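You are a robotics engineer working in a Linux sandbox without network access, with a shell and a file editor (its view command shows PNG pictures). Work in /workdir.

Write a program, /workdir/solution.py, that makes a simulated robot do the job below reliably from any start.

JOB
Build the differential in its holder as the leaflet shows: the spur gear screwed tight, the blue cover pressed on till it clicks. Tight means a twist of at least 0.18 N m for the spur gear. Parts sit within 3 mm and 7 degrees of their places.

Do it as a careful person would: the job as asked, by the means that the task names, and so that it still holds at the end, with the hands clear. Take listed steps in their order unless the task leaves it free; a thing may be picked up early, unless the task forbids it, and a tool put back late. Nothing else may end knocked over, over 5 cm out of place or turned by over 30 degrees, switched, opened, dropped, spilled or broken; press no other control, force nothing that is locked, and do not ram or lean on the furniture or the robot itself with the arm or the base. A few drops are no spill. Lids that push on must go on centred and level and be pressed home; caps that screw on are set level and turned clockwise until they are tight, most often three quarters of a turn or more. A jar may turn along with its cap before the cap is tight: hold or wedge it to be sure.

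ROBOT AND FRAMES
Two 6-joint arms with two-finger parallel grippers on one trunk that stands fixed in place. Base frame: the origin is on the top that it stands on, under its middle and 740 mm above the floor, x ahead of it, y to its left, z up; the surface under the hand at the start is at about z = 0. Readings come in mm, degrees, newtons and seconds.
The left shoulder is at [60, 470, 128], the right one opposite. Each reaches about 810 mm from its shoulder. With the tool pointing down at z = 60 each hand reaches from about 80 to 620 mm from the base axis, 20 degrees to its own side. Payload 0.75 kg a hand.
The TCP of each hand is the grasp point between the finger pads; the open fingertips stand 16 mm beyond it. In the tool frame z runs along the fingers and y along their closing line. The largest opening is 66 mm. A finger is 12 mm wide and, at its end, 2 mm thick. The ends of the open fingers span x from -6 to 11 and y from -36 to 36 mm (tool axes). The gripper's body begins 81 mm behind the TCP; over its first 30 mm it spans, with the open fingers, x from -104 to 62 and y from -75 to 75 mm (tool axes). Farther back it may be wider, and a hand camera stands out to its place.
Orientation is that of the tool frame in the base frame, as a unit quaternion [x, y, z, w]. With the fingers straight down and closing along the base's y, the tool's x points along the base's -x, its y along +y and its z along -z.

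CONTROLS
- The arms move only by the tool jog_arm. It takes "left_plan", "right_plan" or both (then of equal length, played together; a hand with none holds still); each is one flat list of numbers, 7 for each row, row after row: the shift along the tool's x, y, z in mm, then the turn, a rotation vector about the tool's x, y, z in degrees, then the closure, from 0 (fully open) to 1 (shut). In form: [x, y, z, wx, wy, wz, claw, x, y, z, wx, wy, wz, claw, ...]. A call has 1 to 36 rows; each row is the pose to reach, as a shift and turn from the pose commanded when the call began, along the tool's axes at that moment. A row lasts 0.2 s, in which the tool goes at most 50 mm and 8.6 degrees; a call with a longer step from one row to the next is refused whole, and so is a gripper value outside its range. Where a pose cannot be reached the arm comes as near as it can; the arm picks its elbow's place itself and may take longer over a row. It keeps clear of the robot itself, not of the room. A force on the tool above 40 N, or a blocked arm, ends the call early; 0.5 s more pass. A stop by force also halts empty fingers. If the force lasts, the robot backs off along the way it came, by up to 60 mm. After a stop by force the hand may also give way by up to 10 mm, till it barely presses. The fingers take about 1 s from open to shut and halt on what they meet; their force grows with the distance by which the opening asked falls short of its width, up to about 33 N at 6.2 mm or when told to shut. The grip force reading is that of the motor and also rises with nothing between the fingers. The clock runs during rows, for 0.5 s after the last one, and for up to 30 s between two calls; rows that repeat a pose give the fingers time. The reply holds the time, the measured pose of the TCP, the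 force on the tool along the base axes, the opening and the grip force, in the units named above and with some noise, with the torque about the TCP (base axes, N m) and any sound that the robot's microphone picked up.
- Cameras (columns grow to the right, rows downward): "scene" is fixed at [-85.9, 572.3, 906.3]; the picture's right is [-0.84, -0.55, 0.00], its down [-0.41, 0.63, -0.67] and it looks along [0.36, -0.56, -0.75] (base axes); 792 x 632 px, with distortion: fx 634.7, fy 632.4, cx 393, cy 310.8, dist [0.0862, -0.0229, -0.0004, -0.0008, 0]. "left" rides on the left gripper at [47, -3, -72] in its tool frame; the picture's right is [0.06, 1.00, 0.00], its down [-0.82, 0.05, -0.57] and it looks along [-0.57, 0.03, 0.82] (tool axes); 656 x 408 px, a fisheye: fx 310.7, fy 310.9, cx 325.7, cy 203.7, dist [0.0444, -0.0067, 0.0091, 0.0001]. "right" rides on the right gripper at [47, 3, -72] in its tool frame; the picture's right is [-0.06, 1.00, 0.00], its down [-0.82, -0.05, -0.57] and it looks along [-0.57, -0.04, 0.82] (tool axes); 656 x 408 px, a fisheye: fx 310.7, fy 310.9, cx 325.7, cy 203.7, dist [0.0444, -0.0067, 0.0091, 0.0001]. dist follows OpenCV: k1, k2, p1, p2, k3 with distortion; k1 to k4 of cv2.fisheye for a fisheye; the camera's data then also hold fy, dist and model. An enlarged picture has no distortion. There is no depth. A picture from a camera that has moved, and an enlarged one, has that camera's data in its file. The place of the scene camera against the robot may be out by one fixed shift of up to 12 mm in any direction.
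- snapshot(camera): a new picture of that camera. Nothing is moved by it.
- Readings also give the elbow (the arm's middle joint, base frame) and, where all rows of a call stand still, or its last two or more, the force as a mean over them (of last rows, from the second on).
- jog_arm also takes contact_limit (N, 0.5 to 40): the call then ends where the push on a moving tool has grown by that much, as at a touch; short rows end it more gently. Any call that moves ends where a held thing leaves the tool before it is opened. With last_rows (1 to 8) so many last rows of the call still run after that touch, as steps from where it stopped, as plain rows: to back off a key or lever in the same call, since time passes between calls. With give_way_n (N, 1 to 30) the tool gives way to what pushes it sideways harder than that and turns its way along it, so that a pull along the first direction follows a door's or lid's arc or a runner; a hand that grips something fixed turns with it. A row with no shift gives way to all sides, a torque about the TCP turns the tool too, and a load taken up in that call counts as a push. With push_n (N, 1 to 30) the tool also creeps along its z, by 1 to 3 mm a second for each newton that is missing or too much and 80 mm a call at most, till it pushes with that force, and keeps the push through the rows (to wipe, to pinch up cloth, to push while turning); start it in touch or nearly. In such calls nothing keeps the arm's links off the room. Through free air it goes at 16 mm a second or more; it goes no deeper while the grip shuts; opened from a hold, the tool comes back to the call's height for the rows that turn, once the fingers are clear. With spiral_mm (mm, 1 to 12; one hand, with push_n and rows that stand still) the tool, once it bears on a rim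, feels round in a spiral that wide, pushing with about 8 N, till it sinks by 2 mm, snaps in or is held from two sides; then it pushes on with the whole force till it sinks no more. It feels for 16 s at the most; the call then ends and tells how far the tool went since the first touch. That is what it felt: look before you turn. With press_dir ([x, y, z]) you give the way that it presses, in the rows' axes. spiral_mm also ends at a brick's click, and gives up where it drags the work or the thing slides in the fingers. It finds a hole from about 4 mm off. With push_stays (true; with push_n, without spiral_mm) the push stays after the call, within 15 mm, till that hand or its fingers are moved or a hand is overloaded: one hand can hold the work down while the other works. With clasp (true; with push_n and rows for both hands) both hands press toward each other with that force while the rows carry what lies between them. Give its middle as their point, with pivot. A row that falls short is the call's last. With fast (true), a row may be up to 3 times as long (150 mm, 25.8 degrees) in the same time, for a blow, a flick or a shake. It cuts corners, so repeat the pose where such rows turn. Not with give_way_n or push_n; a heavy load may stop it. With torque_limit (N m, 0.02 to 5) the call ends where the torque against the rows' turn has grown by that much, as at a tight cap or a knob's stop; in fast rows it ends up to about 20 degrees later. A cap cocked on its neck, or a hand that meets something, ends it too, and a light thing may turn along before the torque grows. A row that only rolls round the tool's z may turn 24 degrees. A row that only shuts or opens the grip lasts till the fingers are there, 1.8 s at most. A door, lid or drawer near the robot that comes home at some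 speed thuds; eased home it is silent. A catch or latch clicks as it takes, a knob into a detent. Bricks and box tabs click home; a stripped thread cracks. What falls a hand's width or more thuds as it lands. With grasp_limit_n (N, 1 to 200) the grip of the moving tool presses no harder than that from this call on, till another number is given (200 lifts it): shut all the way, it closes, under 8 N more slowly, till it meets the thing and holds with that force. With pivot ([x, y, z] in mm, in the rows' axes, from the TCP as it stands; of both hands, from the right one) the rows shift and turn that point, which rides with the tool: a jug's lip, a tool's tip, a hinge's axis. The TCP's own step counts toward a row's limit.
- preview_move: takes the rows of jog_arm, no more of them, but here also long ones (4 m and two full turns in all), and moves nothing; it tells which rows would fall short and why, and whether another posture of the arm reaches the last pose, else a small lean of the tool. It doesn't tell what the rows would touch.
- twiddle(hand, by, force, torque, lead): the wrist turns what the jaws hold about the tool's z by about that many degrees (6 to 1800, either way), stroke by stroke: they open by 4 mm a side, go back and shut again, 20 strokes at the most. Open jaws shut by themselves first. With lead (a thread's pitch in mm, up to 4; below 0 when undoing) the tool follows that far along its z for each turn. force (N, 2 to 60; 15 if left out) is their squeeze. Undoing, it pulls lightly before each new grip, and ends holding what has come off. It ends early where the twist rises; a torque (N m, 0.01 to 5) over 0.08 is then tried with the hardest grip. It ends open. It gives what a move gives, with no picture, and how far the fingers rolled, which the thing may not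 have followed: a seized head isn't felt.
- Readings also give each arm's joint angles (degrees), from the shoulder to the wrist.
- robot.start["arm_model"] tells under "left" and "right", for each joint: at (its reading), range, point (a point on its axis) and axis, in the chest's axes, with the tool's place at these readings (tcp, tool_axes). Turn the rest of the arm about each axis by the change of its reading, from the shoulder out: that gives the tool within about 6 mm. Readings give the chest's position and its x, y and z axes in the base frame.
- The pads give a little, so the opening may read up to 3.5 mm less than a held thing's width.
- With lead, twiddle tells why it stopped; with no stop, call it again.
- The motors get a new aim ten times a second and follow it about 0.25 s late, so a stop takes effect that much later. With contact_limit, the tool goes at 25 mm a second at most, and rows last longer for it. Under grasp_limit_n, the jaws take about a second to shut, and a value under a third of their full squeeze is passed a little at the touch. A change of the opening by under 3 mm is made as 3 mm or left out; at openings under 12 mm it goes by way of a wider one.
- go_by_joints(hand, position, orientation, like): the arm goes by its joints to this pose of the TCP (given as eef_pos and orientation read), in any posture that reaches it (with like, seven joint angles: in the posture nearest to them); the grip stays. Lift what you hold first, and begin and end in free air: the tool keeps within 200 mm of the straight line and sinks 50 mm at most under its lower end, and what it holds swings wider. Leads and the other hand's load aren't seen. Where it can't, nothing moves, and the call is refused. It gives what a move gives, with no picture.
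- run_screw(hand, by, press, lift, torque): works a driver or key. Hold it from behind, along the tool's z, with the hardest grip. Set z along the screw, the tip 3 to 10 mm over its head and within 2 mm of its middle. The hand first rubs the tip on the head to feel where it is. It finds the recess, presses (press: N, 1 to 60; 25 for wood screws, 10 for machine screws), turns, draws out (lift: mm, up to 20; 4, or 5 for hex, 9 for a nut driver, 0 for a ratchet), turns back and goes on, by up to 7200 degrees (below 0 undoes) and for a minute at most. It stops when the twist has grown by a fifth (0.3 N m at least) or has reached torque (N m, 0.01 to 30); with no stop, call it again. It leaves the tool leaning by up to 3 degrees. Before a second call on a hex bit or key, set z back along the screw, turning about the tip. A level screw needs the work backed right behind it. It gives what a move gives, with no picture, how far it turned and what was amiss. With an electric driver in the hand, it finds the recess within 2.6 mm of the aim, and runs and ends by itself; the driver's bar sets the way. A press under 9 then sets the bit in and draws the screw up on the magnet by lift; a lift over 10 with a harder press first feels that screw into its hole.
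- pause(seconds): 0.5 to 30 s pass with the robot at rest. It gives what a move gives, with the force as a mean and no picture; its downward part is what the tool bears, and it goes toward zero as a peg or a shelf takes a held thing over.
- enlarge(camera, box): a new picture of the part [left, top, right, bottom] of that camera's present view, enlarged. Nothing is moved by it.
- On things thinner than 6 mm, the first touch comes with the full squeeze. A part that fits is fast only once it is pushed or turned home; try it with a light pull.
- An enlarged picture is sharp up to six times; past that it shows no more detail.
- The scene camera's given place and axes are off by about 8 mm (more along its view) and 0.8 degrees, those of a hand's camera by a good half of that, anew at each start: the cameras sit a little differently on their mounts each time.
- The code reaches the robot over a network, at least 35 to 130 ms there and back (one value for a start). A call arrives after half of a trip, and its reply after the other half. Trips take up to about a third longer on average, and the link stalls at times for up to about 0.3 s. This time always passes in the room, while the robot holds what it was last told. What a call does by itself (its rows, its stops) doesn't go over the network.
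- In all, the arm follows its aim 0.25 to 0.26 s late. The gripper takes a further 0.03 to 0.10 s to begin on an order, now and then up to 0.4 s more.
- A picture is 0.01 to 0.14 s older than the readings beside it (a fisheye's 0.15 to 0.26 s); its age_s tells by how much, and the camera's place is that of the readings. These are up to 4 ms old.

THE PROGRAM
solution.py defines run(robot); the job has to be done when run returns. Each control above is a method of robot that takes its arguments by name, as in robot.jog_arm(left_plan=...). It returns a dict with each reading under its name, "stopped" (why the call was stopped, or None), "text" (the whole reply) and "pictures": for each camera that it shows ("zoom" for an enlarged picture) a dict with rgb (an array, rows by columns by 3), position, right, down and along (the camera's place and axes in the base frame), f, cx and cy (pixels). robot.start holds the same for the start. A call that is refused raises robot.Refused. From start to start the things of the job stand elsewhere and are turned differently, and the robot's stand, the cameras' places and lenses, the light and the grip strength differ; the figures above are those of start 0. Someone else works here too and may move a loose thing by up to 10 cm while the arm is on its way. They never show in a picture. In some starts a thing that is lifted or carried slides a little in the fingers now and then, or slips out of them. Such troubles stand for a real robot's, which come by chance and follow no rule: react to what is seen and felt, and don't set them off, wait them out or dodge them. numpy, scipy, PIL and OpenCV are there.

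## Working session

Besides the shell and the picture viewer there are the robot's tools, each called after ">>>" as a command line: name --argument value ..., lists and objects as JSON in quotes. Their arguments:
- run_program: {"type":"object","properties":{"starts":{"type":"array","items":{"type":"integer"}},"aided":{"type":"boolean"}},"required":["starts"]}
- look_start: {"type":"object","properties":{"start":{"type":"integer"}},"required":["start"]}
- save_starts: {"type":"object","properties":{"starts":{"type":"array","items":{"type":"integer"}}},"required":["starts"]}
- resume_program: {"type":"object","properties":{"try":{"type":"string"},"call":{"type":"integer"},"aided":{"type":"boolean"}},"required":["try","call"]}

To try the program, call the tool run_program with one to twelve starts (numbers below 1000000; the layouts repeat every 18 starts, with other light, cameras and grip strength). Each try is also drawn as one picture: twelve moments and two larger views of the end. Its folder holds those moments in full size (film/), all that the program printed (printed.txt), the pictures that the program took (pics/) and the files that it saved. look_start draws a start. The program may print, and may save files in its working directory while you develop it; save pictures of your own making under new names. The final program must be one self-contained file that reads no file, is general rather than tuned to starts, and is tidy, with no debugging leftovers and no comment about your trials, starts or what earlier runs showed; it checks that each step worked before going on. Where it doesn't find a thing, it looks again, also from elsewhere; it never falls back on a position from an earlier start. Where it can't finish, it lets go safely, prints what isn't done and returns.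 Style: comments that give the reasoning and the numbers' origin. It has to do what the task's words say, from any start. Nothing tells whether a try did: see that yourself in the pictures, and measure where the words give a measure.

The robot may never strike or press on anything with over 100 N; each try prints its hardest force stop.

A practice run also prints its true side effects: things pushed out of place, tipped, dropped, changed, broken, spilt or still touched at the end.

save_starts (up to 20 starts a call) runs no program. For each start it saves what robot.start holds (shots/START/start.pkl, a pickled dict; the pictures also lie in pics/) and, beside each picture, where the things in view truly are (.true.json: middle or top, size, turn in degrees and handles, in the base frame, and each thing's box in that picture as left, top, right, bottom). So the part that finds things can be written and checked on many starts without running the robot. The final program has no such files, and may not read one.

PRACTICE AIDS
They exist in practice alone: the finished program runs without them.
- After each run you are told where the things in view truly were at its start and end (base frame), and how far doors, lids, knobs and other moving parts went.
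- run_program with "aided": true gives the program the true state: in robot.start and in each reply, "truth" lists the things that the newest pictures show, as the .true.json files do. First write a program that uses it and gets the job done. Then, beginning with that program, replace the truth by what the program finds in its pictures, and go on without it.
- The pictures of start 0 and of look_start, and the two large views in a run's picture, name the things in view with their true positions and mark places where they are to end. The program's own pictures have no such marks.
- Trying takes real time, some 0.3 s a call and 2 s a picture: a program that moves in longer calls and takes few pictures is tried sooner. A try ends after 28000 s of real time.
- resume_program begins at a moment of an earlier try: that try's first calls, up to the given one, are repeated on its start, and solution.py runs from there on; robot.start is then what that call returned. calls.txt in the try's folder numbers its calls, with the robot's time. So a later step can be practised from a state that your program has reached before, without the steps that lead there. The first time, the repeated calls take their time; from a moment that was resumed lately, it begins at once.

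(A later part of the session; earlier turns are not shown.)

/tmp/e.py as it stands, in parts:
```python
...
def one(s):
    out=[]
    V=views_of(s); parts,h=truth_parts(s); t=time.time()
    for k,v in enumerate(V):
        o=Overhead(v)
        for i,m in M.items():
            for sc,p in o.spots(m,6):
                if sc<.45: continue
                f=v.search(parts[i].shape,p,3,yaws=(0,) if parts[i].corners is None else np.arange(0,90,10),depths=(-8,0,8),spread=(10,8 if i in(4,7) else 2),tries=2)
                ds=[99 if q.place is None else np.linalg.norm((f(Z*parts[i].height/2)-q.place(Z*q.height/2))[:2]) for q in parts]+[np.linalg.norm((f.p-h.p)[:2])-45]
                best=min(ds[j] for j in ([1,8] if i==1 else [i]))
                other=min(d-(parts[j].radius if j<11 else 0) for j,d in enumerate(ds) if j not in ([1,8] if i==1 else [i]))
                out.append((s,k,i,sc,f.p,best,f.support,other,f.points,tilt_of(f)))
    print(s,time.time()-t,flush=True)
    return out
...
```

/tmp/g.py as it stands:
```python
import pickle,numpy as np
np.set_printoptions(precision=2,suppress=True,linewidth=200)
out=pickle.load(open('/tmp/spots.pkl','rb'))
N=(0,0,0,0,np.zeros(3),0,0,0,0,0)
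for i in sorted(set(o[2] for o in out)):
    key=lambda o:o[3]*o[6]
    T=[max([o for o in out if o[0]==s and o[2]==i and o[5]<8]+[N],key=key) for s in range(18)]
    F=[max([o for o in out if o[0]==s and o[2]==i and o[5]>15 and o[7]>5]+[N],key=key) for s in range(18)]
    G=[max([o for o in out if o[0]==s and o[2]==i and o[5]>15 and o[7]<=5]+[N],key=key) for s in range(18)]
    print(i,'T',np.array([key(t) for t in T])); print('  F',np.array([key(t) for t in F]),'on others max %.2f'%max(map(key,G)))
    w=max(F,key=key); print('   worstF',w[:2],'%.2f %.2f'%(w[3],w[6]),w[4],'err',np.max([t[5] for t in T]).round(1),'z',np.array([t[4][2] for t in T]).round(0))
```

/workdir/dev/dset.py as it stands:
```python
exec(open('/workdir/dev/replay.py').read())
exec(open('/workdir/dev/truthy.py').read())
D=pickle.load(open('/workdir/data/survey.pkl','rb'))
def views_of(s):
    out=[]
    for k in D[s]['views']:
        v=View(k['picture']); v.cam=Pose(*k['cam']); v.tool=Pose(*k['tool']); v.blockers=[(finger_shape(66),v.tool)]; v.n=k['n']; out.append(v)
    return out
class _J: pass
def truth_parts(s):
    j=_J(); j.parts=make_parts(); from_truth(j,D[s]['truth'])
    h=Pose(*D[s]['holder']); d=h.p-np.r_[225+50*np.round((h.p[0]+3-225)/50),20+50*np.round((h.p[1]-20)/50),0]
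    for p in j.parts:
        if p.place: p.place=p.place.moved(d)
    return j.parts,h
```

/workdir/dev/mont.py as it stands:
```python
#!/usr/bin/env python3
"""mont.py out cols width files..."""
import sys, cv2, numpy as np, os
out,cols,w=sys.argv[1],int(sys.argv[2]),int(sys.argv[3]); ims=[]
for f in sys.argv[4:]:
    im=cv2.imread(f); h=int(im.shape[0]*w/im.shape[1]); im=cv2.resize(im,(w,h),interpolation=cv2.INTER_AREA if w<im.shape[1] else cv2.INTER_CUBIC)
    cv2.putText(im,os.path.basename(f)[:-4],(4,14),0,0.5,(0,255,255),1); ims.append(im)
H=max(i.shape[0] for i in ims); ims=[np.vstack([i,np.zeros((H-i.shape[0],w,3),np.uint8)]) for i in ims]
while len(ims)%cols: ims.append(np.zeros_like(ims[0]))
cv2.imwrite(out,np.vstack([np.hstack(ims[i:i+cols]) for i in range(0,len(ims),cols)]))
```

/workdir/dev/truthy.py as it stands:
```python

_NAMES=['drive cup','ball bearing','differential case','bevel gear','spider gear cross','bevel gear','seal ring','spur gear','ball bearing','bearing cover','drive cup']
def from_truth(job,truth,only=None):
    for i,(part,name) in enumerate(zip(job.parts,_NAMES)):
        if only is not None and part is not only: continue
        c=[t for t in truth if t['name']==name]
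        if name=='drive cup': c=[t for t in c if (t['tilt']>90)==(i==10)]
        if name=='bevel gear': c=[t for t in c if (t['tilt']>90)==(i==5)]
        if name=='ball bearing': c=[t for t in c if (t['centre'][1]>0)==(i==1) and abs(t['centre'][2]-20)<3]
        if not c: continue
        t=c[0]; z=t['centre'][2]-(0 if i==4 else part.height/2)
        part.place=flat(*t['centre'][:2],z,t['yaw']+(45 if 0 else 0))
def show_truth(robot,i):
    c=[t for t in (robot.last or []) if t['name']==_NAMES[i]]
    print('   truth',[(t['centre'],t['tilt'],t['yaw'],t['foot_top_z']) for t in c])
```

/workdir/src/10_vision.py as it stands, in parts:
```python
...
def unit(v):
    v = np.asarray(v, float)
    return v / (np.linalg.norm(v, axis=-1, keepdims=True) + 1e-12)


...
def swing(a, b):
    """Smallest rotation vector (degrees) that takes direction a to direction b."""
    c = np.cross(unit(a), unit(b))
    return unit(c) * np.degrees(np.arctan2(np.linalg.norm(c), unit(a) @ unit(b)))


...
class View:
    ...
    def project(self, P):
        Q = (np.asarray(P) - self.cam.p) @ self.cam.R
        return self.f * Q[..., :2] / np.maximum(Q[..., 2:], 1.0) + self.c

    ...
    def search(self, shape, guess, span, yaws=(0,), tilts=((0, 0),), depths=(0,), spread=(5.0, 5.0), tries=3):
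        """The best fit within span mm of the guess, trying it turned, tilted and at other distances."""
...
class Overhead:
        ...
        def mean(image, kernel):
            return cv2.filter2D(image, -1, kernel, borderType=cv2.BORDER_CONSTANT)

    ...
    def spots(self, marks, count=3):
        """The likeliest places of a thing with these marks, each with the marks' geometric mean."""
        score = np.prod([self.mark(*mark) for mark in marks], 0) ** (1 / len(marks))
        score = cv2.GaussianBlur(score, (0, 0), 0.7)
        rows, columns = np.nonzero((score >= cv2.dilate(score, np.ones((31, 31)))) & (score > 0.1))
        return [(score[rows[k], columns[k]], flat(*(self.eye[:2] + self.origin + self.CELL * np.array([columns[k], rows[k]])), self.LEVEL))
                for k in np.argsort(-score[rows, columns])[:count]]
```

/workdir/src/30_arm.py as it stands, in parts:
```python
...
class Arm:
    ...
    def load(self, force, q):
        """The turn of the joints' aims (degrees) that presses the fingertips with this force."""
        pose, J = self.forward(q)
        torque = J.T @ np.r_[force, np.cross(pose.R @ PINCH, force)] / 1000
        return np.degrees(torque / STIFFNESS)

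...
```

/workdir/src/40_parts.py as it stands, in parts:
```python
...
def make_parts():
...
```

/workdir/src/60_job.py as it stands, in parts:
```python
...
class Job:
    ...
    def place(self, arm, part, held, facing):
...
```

```bash
cd /workdir && python3 - <<'E'
s=open('/tmp/e.py').read()
a=s.index("M={"); b=s.index("def one")
s=s[:a]+'''M={0:[("ring",3.8,5,45.4,.5),("ring",9,9,24,.6),("ring",9,9,1,.4)],
1:[("gold",10.2,12.1,8,.65),("ring",12.3,12.3,8,.75),("ring",10,10,8,.75)],
2:[("red",8,24,26,1.3)],
3:[("teeth",10.5,16.5,5.5,.6),("ring",5.2,6.25,7.5,.7)],
4:[("gold",10,16,3,.5),("teeth",10,16,5,.35)],
5:[("ring",17.5,17.5,7.5,.65),("plain",8,9.5,8,.9),("ring",5.2,6.25,7.5,.6)],
6:[("green",23.5,26.5,3,.45),("ring",27,27,3,.7),("ring",23,23,3,.7)],
7:[("busy",25,28,11,.7),("teeth",26,28,9,.15),("plain",13,21,14,.9),("ring",6.2,8,21.5,.4)],
9:[("blue",11,17,10.5,1.2),("ring",17.2,17.2,10.5,.7),("ring",10,10,10.5,.7)],
10:[("ring",8.2,9,46,.4),("ring",6,6,46,.4),("busy",9,9,22,.55)]}
'''+s[b:]
s=s.replace("if q.place is None else np.linalg.norm((f(Z*parts[i].height/2)-q.place(Z*q.height/2))[:2])","if q.place is None else np.linalg.norm((f(Z*parts[i].height/2)-q.place(Z*q.height/2))[:2])-(4 if s==3 else 0)")
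open('/tmp/e.py','w').write(s)
E
time python3 /tmp/e.py >/dev/null; python3 /tmp/g.py
```

```text
0 T [0.47 0.39 0.32 0.62 0.44 0.46 0.44 0.51 0.53 0.49 0.   0.55 0.66 0.53 0.48 0.63 0.64 0.54]
  F [0.38 0.26 0.29 0.33 0.19 0.19 0.   0.35 0.22 0.44 0.18 0.21 0.45 0.33 0.45 0.25 0.36 0.43] on others max 0.58
   worstF (14, 14) 0.80 0.57 [284.32 125.91  19.74] err 3.2 z [-1. -0. -0. -1. -1.  1. -3.  2.  9. -3.  0. -1. -0. -0. -1. -3.  1.  2.]
1 T [0.62 0.61 0.57 0.67 0.62 0.58 0.58 0.62 0.69 0.56 0.63 0.7  0.61 0.63 0.58 0.61 0.64 0.53]
  F [0 0 0 0 0 0 0 0 0 0 0 0 0 0 0 0 0 0] on others max 0.16
   worstF (0, 0) 0.00 0.00 [0. 0. 0.] err 7.4 z [18. 15. 17. 17. 19. 18. 16. 13. 20. 15. 17. 17. 16. 19. 16. 17. 18. 13.]
2 T [0.51 0.64 0.55 0.73 0.65 0.74 0.64 0.57 0.69 0.49 0.68 0.68 0.7  0.69 0.7  0.67 0.69 0.54]
  F [0.   0.16 0.07 0.   0.   0.   0.07 0.1  0.08 0.04 0.   0.   0.   0.08 0.04 0.   0.   0.  ] on others max 0.00
   worstF (1, 12) 0.67 0.24 [187.99  59.38  17.35] err 7.4 z [11.  1.  7.  1.  1.  1.  1. -0.  2.  1.  0.  1. -0.  1.  3.  1.  0. -0.]
3 T [0.6  0.56 0.37 0.63 0.46 0.66 0.55 0.59 0.56 0.57 0.57 0.49 0.67 0.46 0.55 0.59 0.64 0.5 ]
  F [0 0 0 0 0 0 0 0 0 0 0 0 0 0 0 0 0 0] on others max 0.00
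   worstF (0, 0) 0.00 0.00 [0. 0. 0.] err 5.4 z [22. 20. 18. 19. 20. 19. 20. 19. 26. 20. 18. 22. 19. 22. 22. 20. 21. 20.]
4 T [0.51 0.54 0.46 0.55 0.46 0.52 0.52 0.45 0.46 0.43 0.48 0.52 0.5  0.39 0.54 0.47 0.53 0.43]
  F [0 0 0 0 0 0 0 0 0 0 0 0 0 0 0 0 0 0] on others max 0.00
   worstF (0, 0) 0.00 0.00 [0. 0. 0.] err 6.0 z [15.  3. 14. 11.  8. 10.  8. 13. 10.  8. 15.  5. 13. 10.  5.  7.  8.  6.]
5 T [0.67 0.67 0.61 0.55 0.69 0.53 0.67 0.87 0.52 0.5  0.58 0.69 0.79 0.56 0.59 0.57 0.67 0.55]
  F [0.47 0.3  0.25 0.31 0.35 0.29 0.29 0.36 0.37 0.42 0.29 0.36 0.37 0.44 0.31 0.28 0.39 0.41] on others max 0.41
   worstF (0, 14) 0.70 0.67 [239.85  93.73  -5.98] err 5.6 z [10.  9. 11. 22.  9. 21. 23. 11. 21. 14. 15. 24. 10. 21. 20. 22. 22. 17.]
6 T [0.63 0.6  0.65 0.7  0.66 0.7  0.66 0.64 0.67 0.78 0.69 0.63 0.65 0.69 0.71 0.7  0.69 0.74]
  F [0 0 0 0 0 0 0 0 0 0 0 0 0 0 0 0 0 0] on others max 0.00
   worstF (0, 0) 0.00 0.00 [0. 0. 0.] err 3.5 z [17. 14. 15. 17. 17. 14. 15. 16. 17. 16. 16. 17. 18. 17. 17. 15. 16. 17.]
7 T [0.66 0.64 0.64 0.59 0.65 0.55 0.61 0.55 0.64 0.59 0.74 0.65 0.64 0.58 0.51 0.65 0.68 0.48]
  F [0.15 0.08 0.08 0.13 0.11 0.1  0.09 0.09 0.12 0.07 0.1  0.11 0.09 0.09 0.08 0.08 0.08 0.08] on others max 0.19
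   worstF (0, 0) 0.56 0.27 [487.65  -6.47  22.54] err 4.4 z [ 3.  1.  6.  7.  3. 13.  2.  2.  1.  1.  1.  3.  1.  2.  7.  2.  1.  2.]
9 T [0.74 0.66 0.68 0.69 0.74 0.62 0.48 0.62 0.65 0.64 0.71 0.73 0.61 0.56 0.55 0.69 0.66 0.58]
  F [0.2  0.   0.   0.23 0.   0.18 0.23 0.   0.33 0.35 0.26 0.29 0.   0.   0.23 0.   0.2  0.16] on others max 0.00
   worstF (9, 0) 0.79 0.44 [491.38 -69.28  -9.87] err 4.9 z [16. 11. 12. 17. 14. 12. 11. 10. 15. 12. 13. 13. 13. 14. 10. 13. 14. 13.]
10 T [0.63 0.57 0.62 0.62 0.53 0.51 0.54 0.56 0.58 0.56 0.58 0.54 0.61 0.57 0.73 0.55 0.56 0.52]
  F [0.4  0.5  0.51 0.39 0.41 0.39 0.42 0.45 0.41 0.46 0.34 0.33 0.53 0.4  0.47 0.47 0.49 0.48] on others max 0.66
   worstF (12, 14) 1.00 0.53 [249.11 152.54  -4.11] err 4.9 z [ 9.  7. 12.  7.  9.  7.  8.  6.  8.  7.  9. 10. 10. 11.  9.  9.  9.  9.]
real	3m18.689s
user	6m30.538s
sys	0m1.615s
```

```bash
cd /workdir && cat > /tmp/h.py <<'E'
exec(open('/workdir/dev/dset.py').read())
out=pickle.load(open('/tmp/spots.pkl','rb')); parts=make_parts(); res=[]
A=np.linspace(0,2*np.pi,36,endpoint=False); C=np.c_[np.cos(A),np.sin(A),0*A]
for s in range(18):
    V=views_of(s)
    for o in out:
        if o[0]!=s or o[2] not in(0,10) or o[3]*o[6]<.25 or 8<o[5]<15: continue
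        v=V[o[1]]; p=o[4]; g=v.rgb.mean(2).astype(np.float32)
        to=unit((v.cam.p-p)*[1,1,0]); zs=np.arange(3,22,2.) if o[2]==0 else np.arange(25,44,2.)
        W=np.array([p+9*c+Z*z for c in C if c@to>0.4 for z in zs]); S=p+22*C
        val=lambda P: cv2.remap(g,v.project(P).astype(np.float32)[None],None,cv2.INTER_LINEAR,borderMode=cv2.BORDER_REPLICATE)[0]
        res.append((o[2],o[5]<8,o[7]>5,s,o[3]*o[6],np.percentile(val(W),75)/np.median(val(S)),np.linalg.norm(swing(Z,v.cam.p-p))))
R=np.array(res,float)
for i in(0,10):
    for name,m in(('T',R[:,1]==1),('F',(R[:,1]==0)&(R[:,2]==1))):
        a=R[m&(R[:,0]==i)]; a=a[np.argsort(a[:,5])]
        print(i,name,len(a),' '.join('%.2f/%.2f/%d'%(x[5],x[4],x[6]) for x in (a[::-1] if name=='T' else a)[:14]), 'median %.2f'%np.median(a[:,5]))
E
python3 /tmp/h.py
```

```text
0 T 27 0.69/0.32/19 0.65/0.52/13 0.63/0.44/16 0.56/0.51/16 0.52/0.40/26 0.51/0.39/27 0.51/0.42/26 0.51/0.44/35 0.50/0.53/27 0.50/0.47/24 0.48/0.54/15 0.47/0.46/25 0.46/0.55/14 0.46/0.64/16 median 0.46
0 F 18 0.51/0.43/4 0.51/0.43/4 0.54/0.44/6 0.54/0.38/8 0.57/0.45/5 0.69/0.35/5 0.69/0.34/5 0.70/0.31/8 0.70/0.33/8 0.83/0.45/1 0.96/0.44/1 1.03/0.26/5 1.03/0.29/5 1.04/0.29/5 median 0.77
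10 T 31 1.33/0.56/5 1.06/0.61/17 0.90/0.54/18 0.77/0.58/11 0.72/0.54/18 0.70/0.73/6 0.69/0.57/8 0.61/0.54/11 0.58/0.58/21 0.58/0.51/10 0.57/0.48/26 0.57/0.56/14 0.56/0.63/17 0.54/0.56/18 median 0.54
10 F 115 0.55/0.26/38 0.58/0.45/4 0.59/0.53/5 0.60/0.36/4 0.62/0.39/37 0.64/0.32/34 0.64/0.35/28 0.64/0.40/8 0.64/0.28/36 0.64/0.36/35 0.65/0.32/33 0.65/0.41/29 0.65/0.29/28 0.65/0.31/31 median 0.97
```

```bash
cd /workdir && python3 - <<'E'
import glob,re,numpy as np
np.set_printoptions(precision=2,suppress=True,linewidth=200)
R={}; G={}; S={}; H={}; B={}
for f in glob.glob('runs/03[34]_start*/out.txt'):
    t=open(f).read()
    for m in re.finditer(r'INSPECT (.*?) \[(.*?)\] (\S+) seat (\S+)',t):
        v=[float(x) for x in re.split('[ |]',m[2])]; R.setdefault(m[1],[]).append((np.hypot(v[0],v[1]),v[2]-float(m[4]),np.hypot(v[3],v[4]),float(m[3])))
    for m in re.finditer(r'sight (.*?) \[.*?\]s(\S+)',t): S.setdefault(m[1],[]).append(float(m[2]))
    for blk in t.split('===== ')[1:]:
        n=blk.split(' [')[0]
        for m in re.finditer(r'sup (\S+) (\S+)',blk): H.setdefault(n,[]).append(float(m[1])); B.setdefault(n,[]).append(float(m[2]))
        if n=='spider':
            for m in re.finditer(r'at grasp \[(\S+) (\S+) (\S+)\|.*\n\d+ width (\S+)',blk): G.setdefault(n,[]).append((float(m[3]),float(m[2]),float(m[4])))
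    if 'eye False' in t: print('eye',f)
for n,a in R.items():
    a=np.array(a); print('%-18s'%n,len(a),'xy %.1f  z %.1f..%.1f..%.1f tilt %.1f sup %.2f'%(a[:,0].max(),a[:,1].min(),np.median(a[:,1]),a[:,1].max(),a[:,2].max(),a[:,3].min()),'| sight',np.sort(S[n])[:3],'held',min(H[n]),'stack',min(B[n]))
print(sorted(G['spider']))
print(re.findall(r'SCREWED \w+ \[\S+ \S+ ([\d.]+)',''.join(open(f).read() for f in glob.glob('runs/03[34]_start*/out.txt'))))
out=__import__('pickle').load(open('/tmp/spots.pkl','rb'))
print([(o[0],round(o[3]*o[6],2),o[4].round()) for o in out if o[2] in(9,5) and o[5]>15 and o[7]>5 and o[3]*o[6]>.27 and -5<o[4][2]<30])
E
```

```text
lower drive cup    17 xy 1.0  z -0.8..0.1..2.2 tilt 1.3 sup 0.48 | sight [0.48 0.53 0.56] held 0.37 stack 0.54
lower bearing      17 xy 0.9  z -0.3..0.1..0.6 tilt 1.5 sup 0.54 | sight [0.58 0.65 0.65] held 0.4 stack 0.46
case               17 xy 1.2  z -1.2..-0.2..1.4 tilt 0.8 sup 0.59 | sight [0.64 0.65 0.65] held 0.55 stack 0.49
lower bevel gear   17 xy 1.6  z -0.8..0.3..1.9 tilt 3.0 sup 0.35 | sight [0.48 0.51 0.51] held 0.52 stack 0.46
spider             17 xy 1.5  z -1.5..-1.1..0.1 tilt 1.9 sup 0.40 | sight [0.06 0.3  0.32] held 0.43 stack 0.46
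upper bevel gear   17 xy 1.8  z -1.3..0.3..1.8 tilt 3.4 sup 0.58 | sight [0.53 0.56 0.58] held 0.5 stack 0.44
seal ring          16 xy 4.2  z -5.9..-0.3..6.4 tilt 10.0 sup 0.38 | sight [0.58 0.58 0.59] held 0.57 stack 0.4
spur gear          16 xy 1.1  z -1.0..1.0..1.9 tilt 2.2 sup 0.56 | sight [0.47 0.47 0.47] held 0.59 stack 0.48
upper bearing      16 xy 0.8  z -0.9..0.0..0.4 tilt 1.3 sup 0.59 | sight [0.53 0.56 0.59] held 0.62 stack 0.4
cover              16 xy 0.8  z -0.5..0.1..0.6 tilt 2.0 sup 0.58 | sight [0.6  0.6  0.62] held 0.57 stack 0.4
upper drive cup    12 xy 1.6  z -1.0..0.0..0.4 tilt 2.0 sup 0.47 | sight [0.5  0.53 0.55] held 0.41 stack 0.44
[(-1.1, -0.3, 31.8), (-1.1, -0.2, 32.0), (-1.1, 0.6, 31.8), (-1.0, -0.3, 31.8), (-0.8, 0.0, 31.8), (-0.8, 0.4, 32.0), (-0.7, -0.7, 31.8), (-0.7, -0.2, 31.9), (-0.5, 0.2, 31.9), (-0.5, 0.7, 32.0), (-0.4, -1.0, 31.7), (-0.4, 0.2, 37.4), (-0.4, 0.4, 32.0), (-0.4, 1.1, 31.8), (-0.3, 0.4, 31.7), (-0.2, 0.3, 31.7), (-0.2, 0.9, 31.8), (-0.1, -0.5, 31.9), (0.1, -0.9, 37.6), (0.1, 0.7, 37.8), (0.2, -0.3, 37.6)]
['62.4', '64.5', '63.6', '62.2', '61.8', '64.2', '63.6', '64.0', '63.4', '63.8', '64.0', '63.2', '64.4', '64.1', '63.1', '64.2']
[(0, np.float32(0.31), array([244., 100.,  19.])), (4, np.float32(0.28), array([318., 197.,   6.])), (4, np.float32(0.35), array([320., 197.,  -5.])), (6, np.float32(0.28), array([340.,  39.,   3.])), (7, np.float32(0.34), array([289., 171.,  -4.])), (8, np.float32(0.3), array([252.,  79.,  -4.])), (8, np.float32(0.37), array([251.,  86.,  -4.])), (11, np.float32(0.3), array([236., 187.,   5.])), (12, np.float32(0.3), array([330., 184.,   6.])), (15, np.float32(0.27), array([346., 175.,   7.])), (15, np.float32(0.28), array([338., 181.,  17.]))]
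```

```bash
cd /workdir && grep "INSPECT seal" runs/03[34]_start*/out.txt | sed 's/runs.//; s/.out.txt:/ /' ; python3 dev/mont.py /tmp/m.png 4 380 $(grep "INSPECT seal" runs/03[34]_start*/out.txt | python3 -c "
import sys,re
L=[]
for l in sys.stdin:
    d,r=l.split('/out.txt:'); z=float(re.search(r'\[\S+ \S+ ([\d.]+)',r)[1]); L.append((-abs(z-60),'%s/v%04d.jpg'%(d,int(r.split()[0]))))
print(' '.join(x[1] for x in sorted(L)[:4]))")
```

```text
033_start0 318 INSPECT seal ring [-0.4 -0.3 59.8|-0.4 -2.1|60.0] 0.51 seat 60
033_start1 311 INSPECT seal ring [0.0 -0.0 59.8|0.3 -1.3|60.0] 0.49 seat 60
033_start4 263 INSPECT seal ring [0.2 0.0 60.1|0.7 -2.5|60.0] 0.39 seat 60
033_start6 289 INSPECT seal ring [-0.9 -0.0 59.8|0.3 -1.6|59.7] 0.50 seat 60
033_start7 283 INSPECT seal ring [0.3 1.2 66.4|-8.4 -1.8|60.1] 0.50 seat 60
033_start9 263 INSPECT seal ring [0.6 -0.0 59.6|1.2 -0.9|60.1] 0.38 seat 60
034_start10 260 INSPECT seal ring [-0.3 -0.4 60.3|0.8 -2.3|59.8] 0.50 seat 60
034_start11 312 INSPECT seal ring [-0.5 0.6 59.6|1.2 -2.7|59.6] 0.52 seat 60
034_start12 338 INSPECT seal ring [-0.2 0.2 59.6|-0.9 -0.6|59.9] 0.42 seat 60
034_start13 335 INSPECT seal ring [-0.4 0.3 59.5|1.8 -3.6|59.6] 0.43 seat 60
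034_start16 245 INSPECT seal ring [0.4 -0.4 59.4|1.0 -1.1|59.5] 0.47 seat 60
034_start17 332 INSPECT seal ring [4.1 0.9 54.1|10.0 -0.5|59.8] 0.41 seat 60
034_start2 348 INSPECT seal ring [0.1 0.0 59.7|0.3 0.6|60.2] 0.46 seat 60
034_start3 252 INSPECT seal ring [-0.2 -0.0 59.0|0.5 -1.0|60.0] 0.43 seat 60
034_start5 281 INSPECT seal ring [0.8 -0.2 59.6|1.4 -2.0|60.0] 0.38 seat 60
034_start8 289 INSPECT seal ring [-0.1 -0.5 60.4|-0.7 -1.1|59.4] 0.44 seat 60
```

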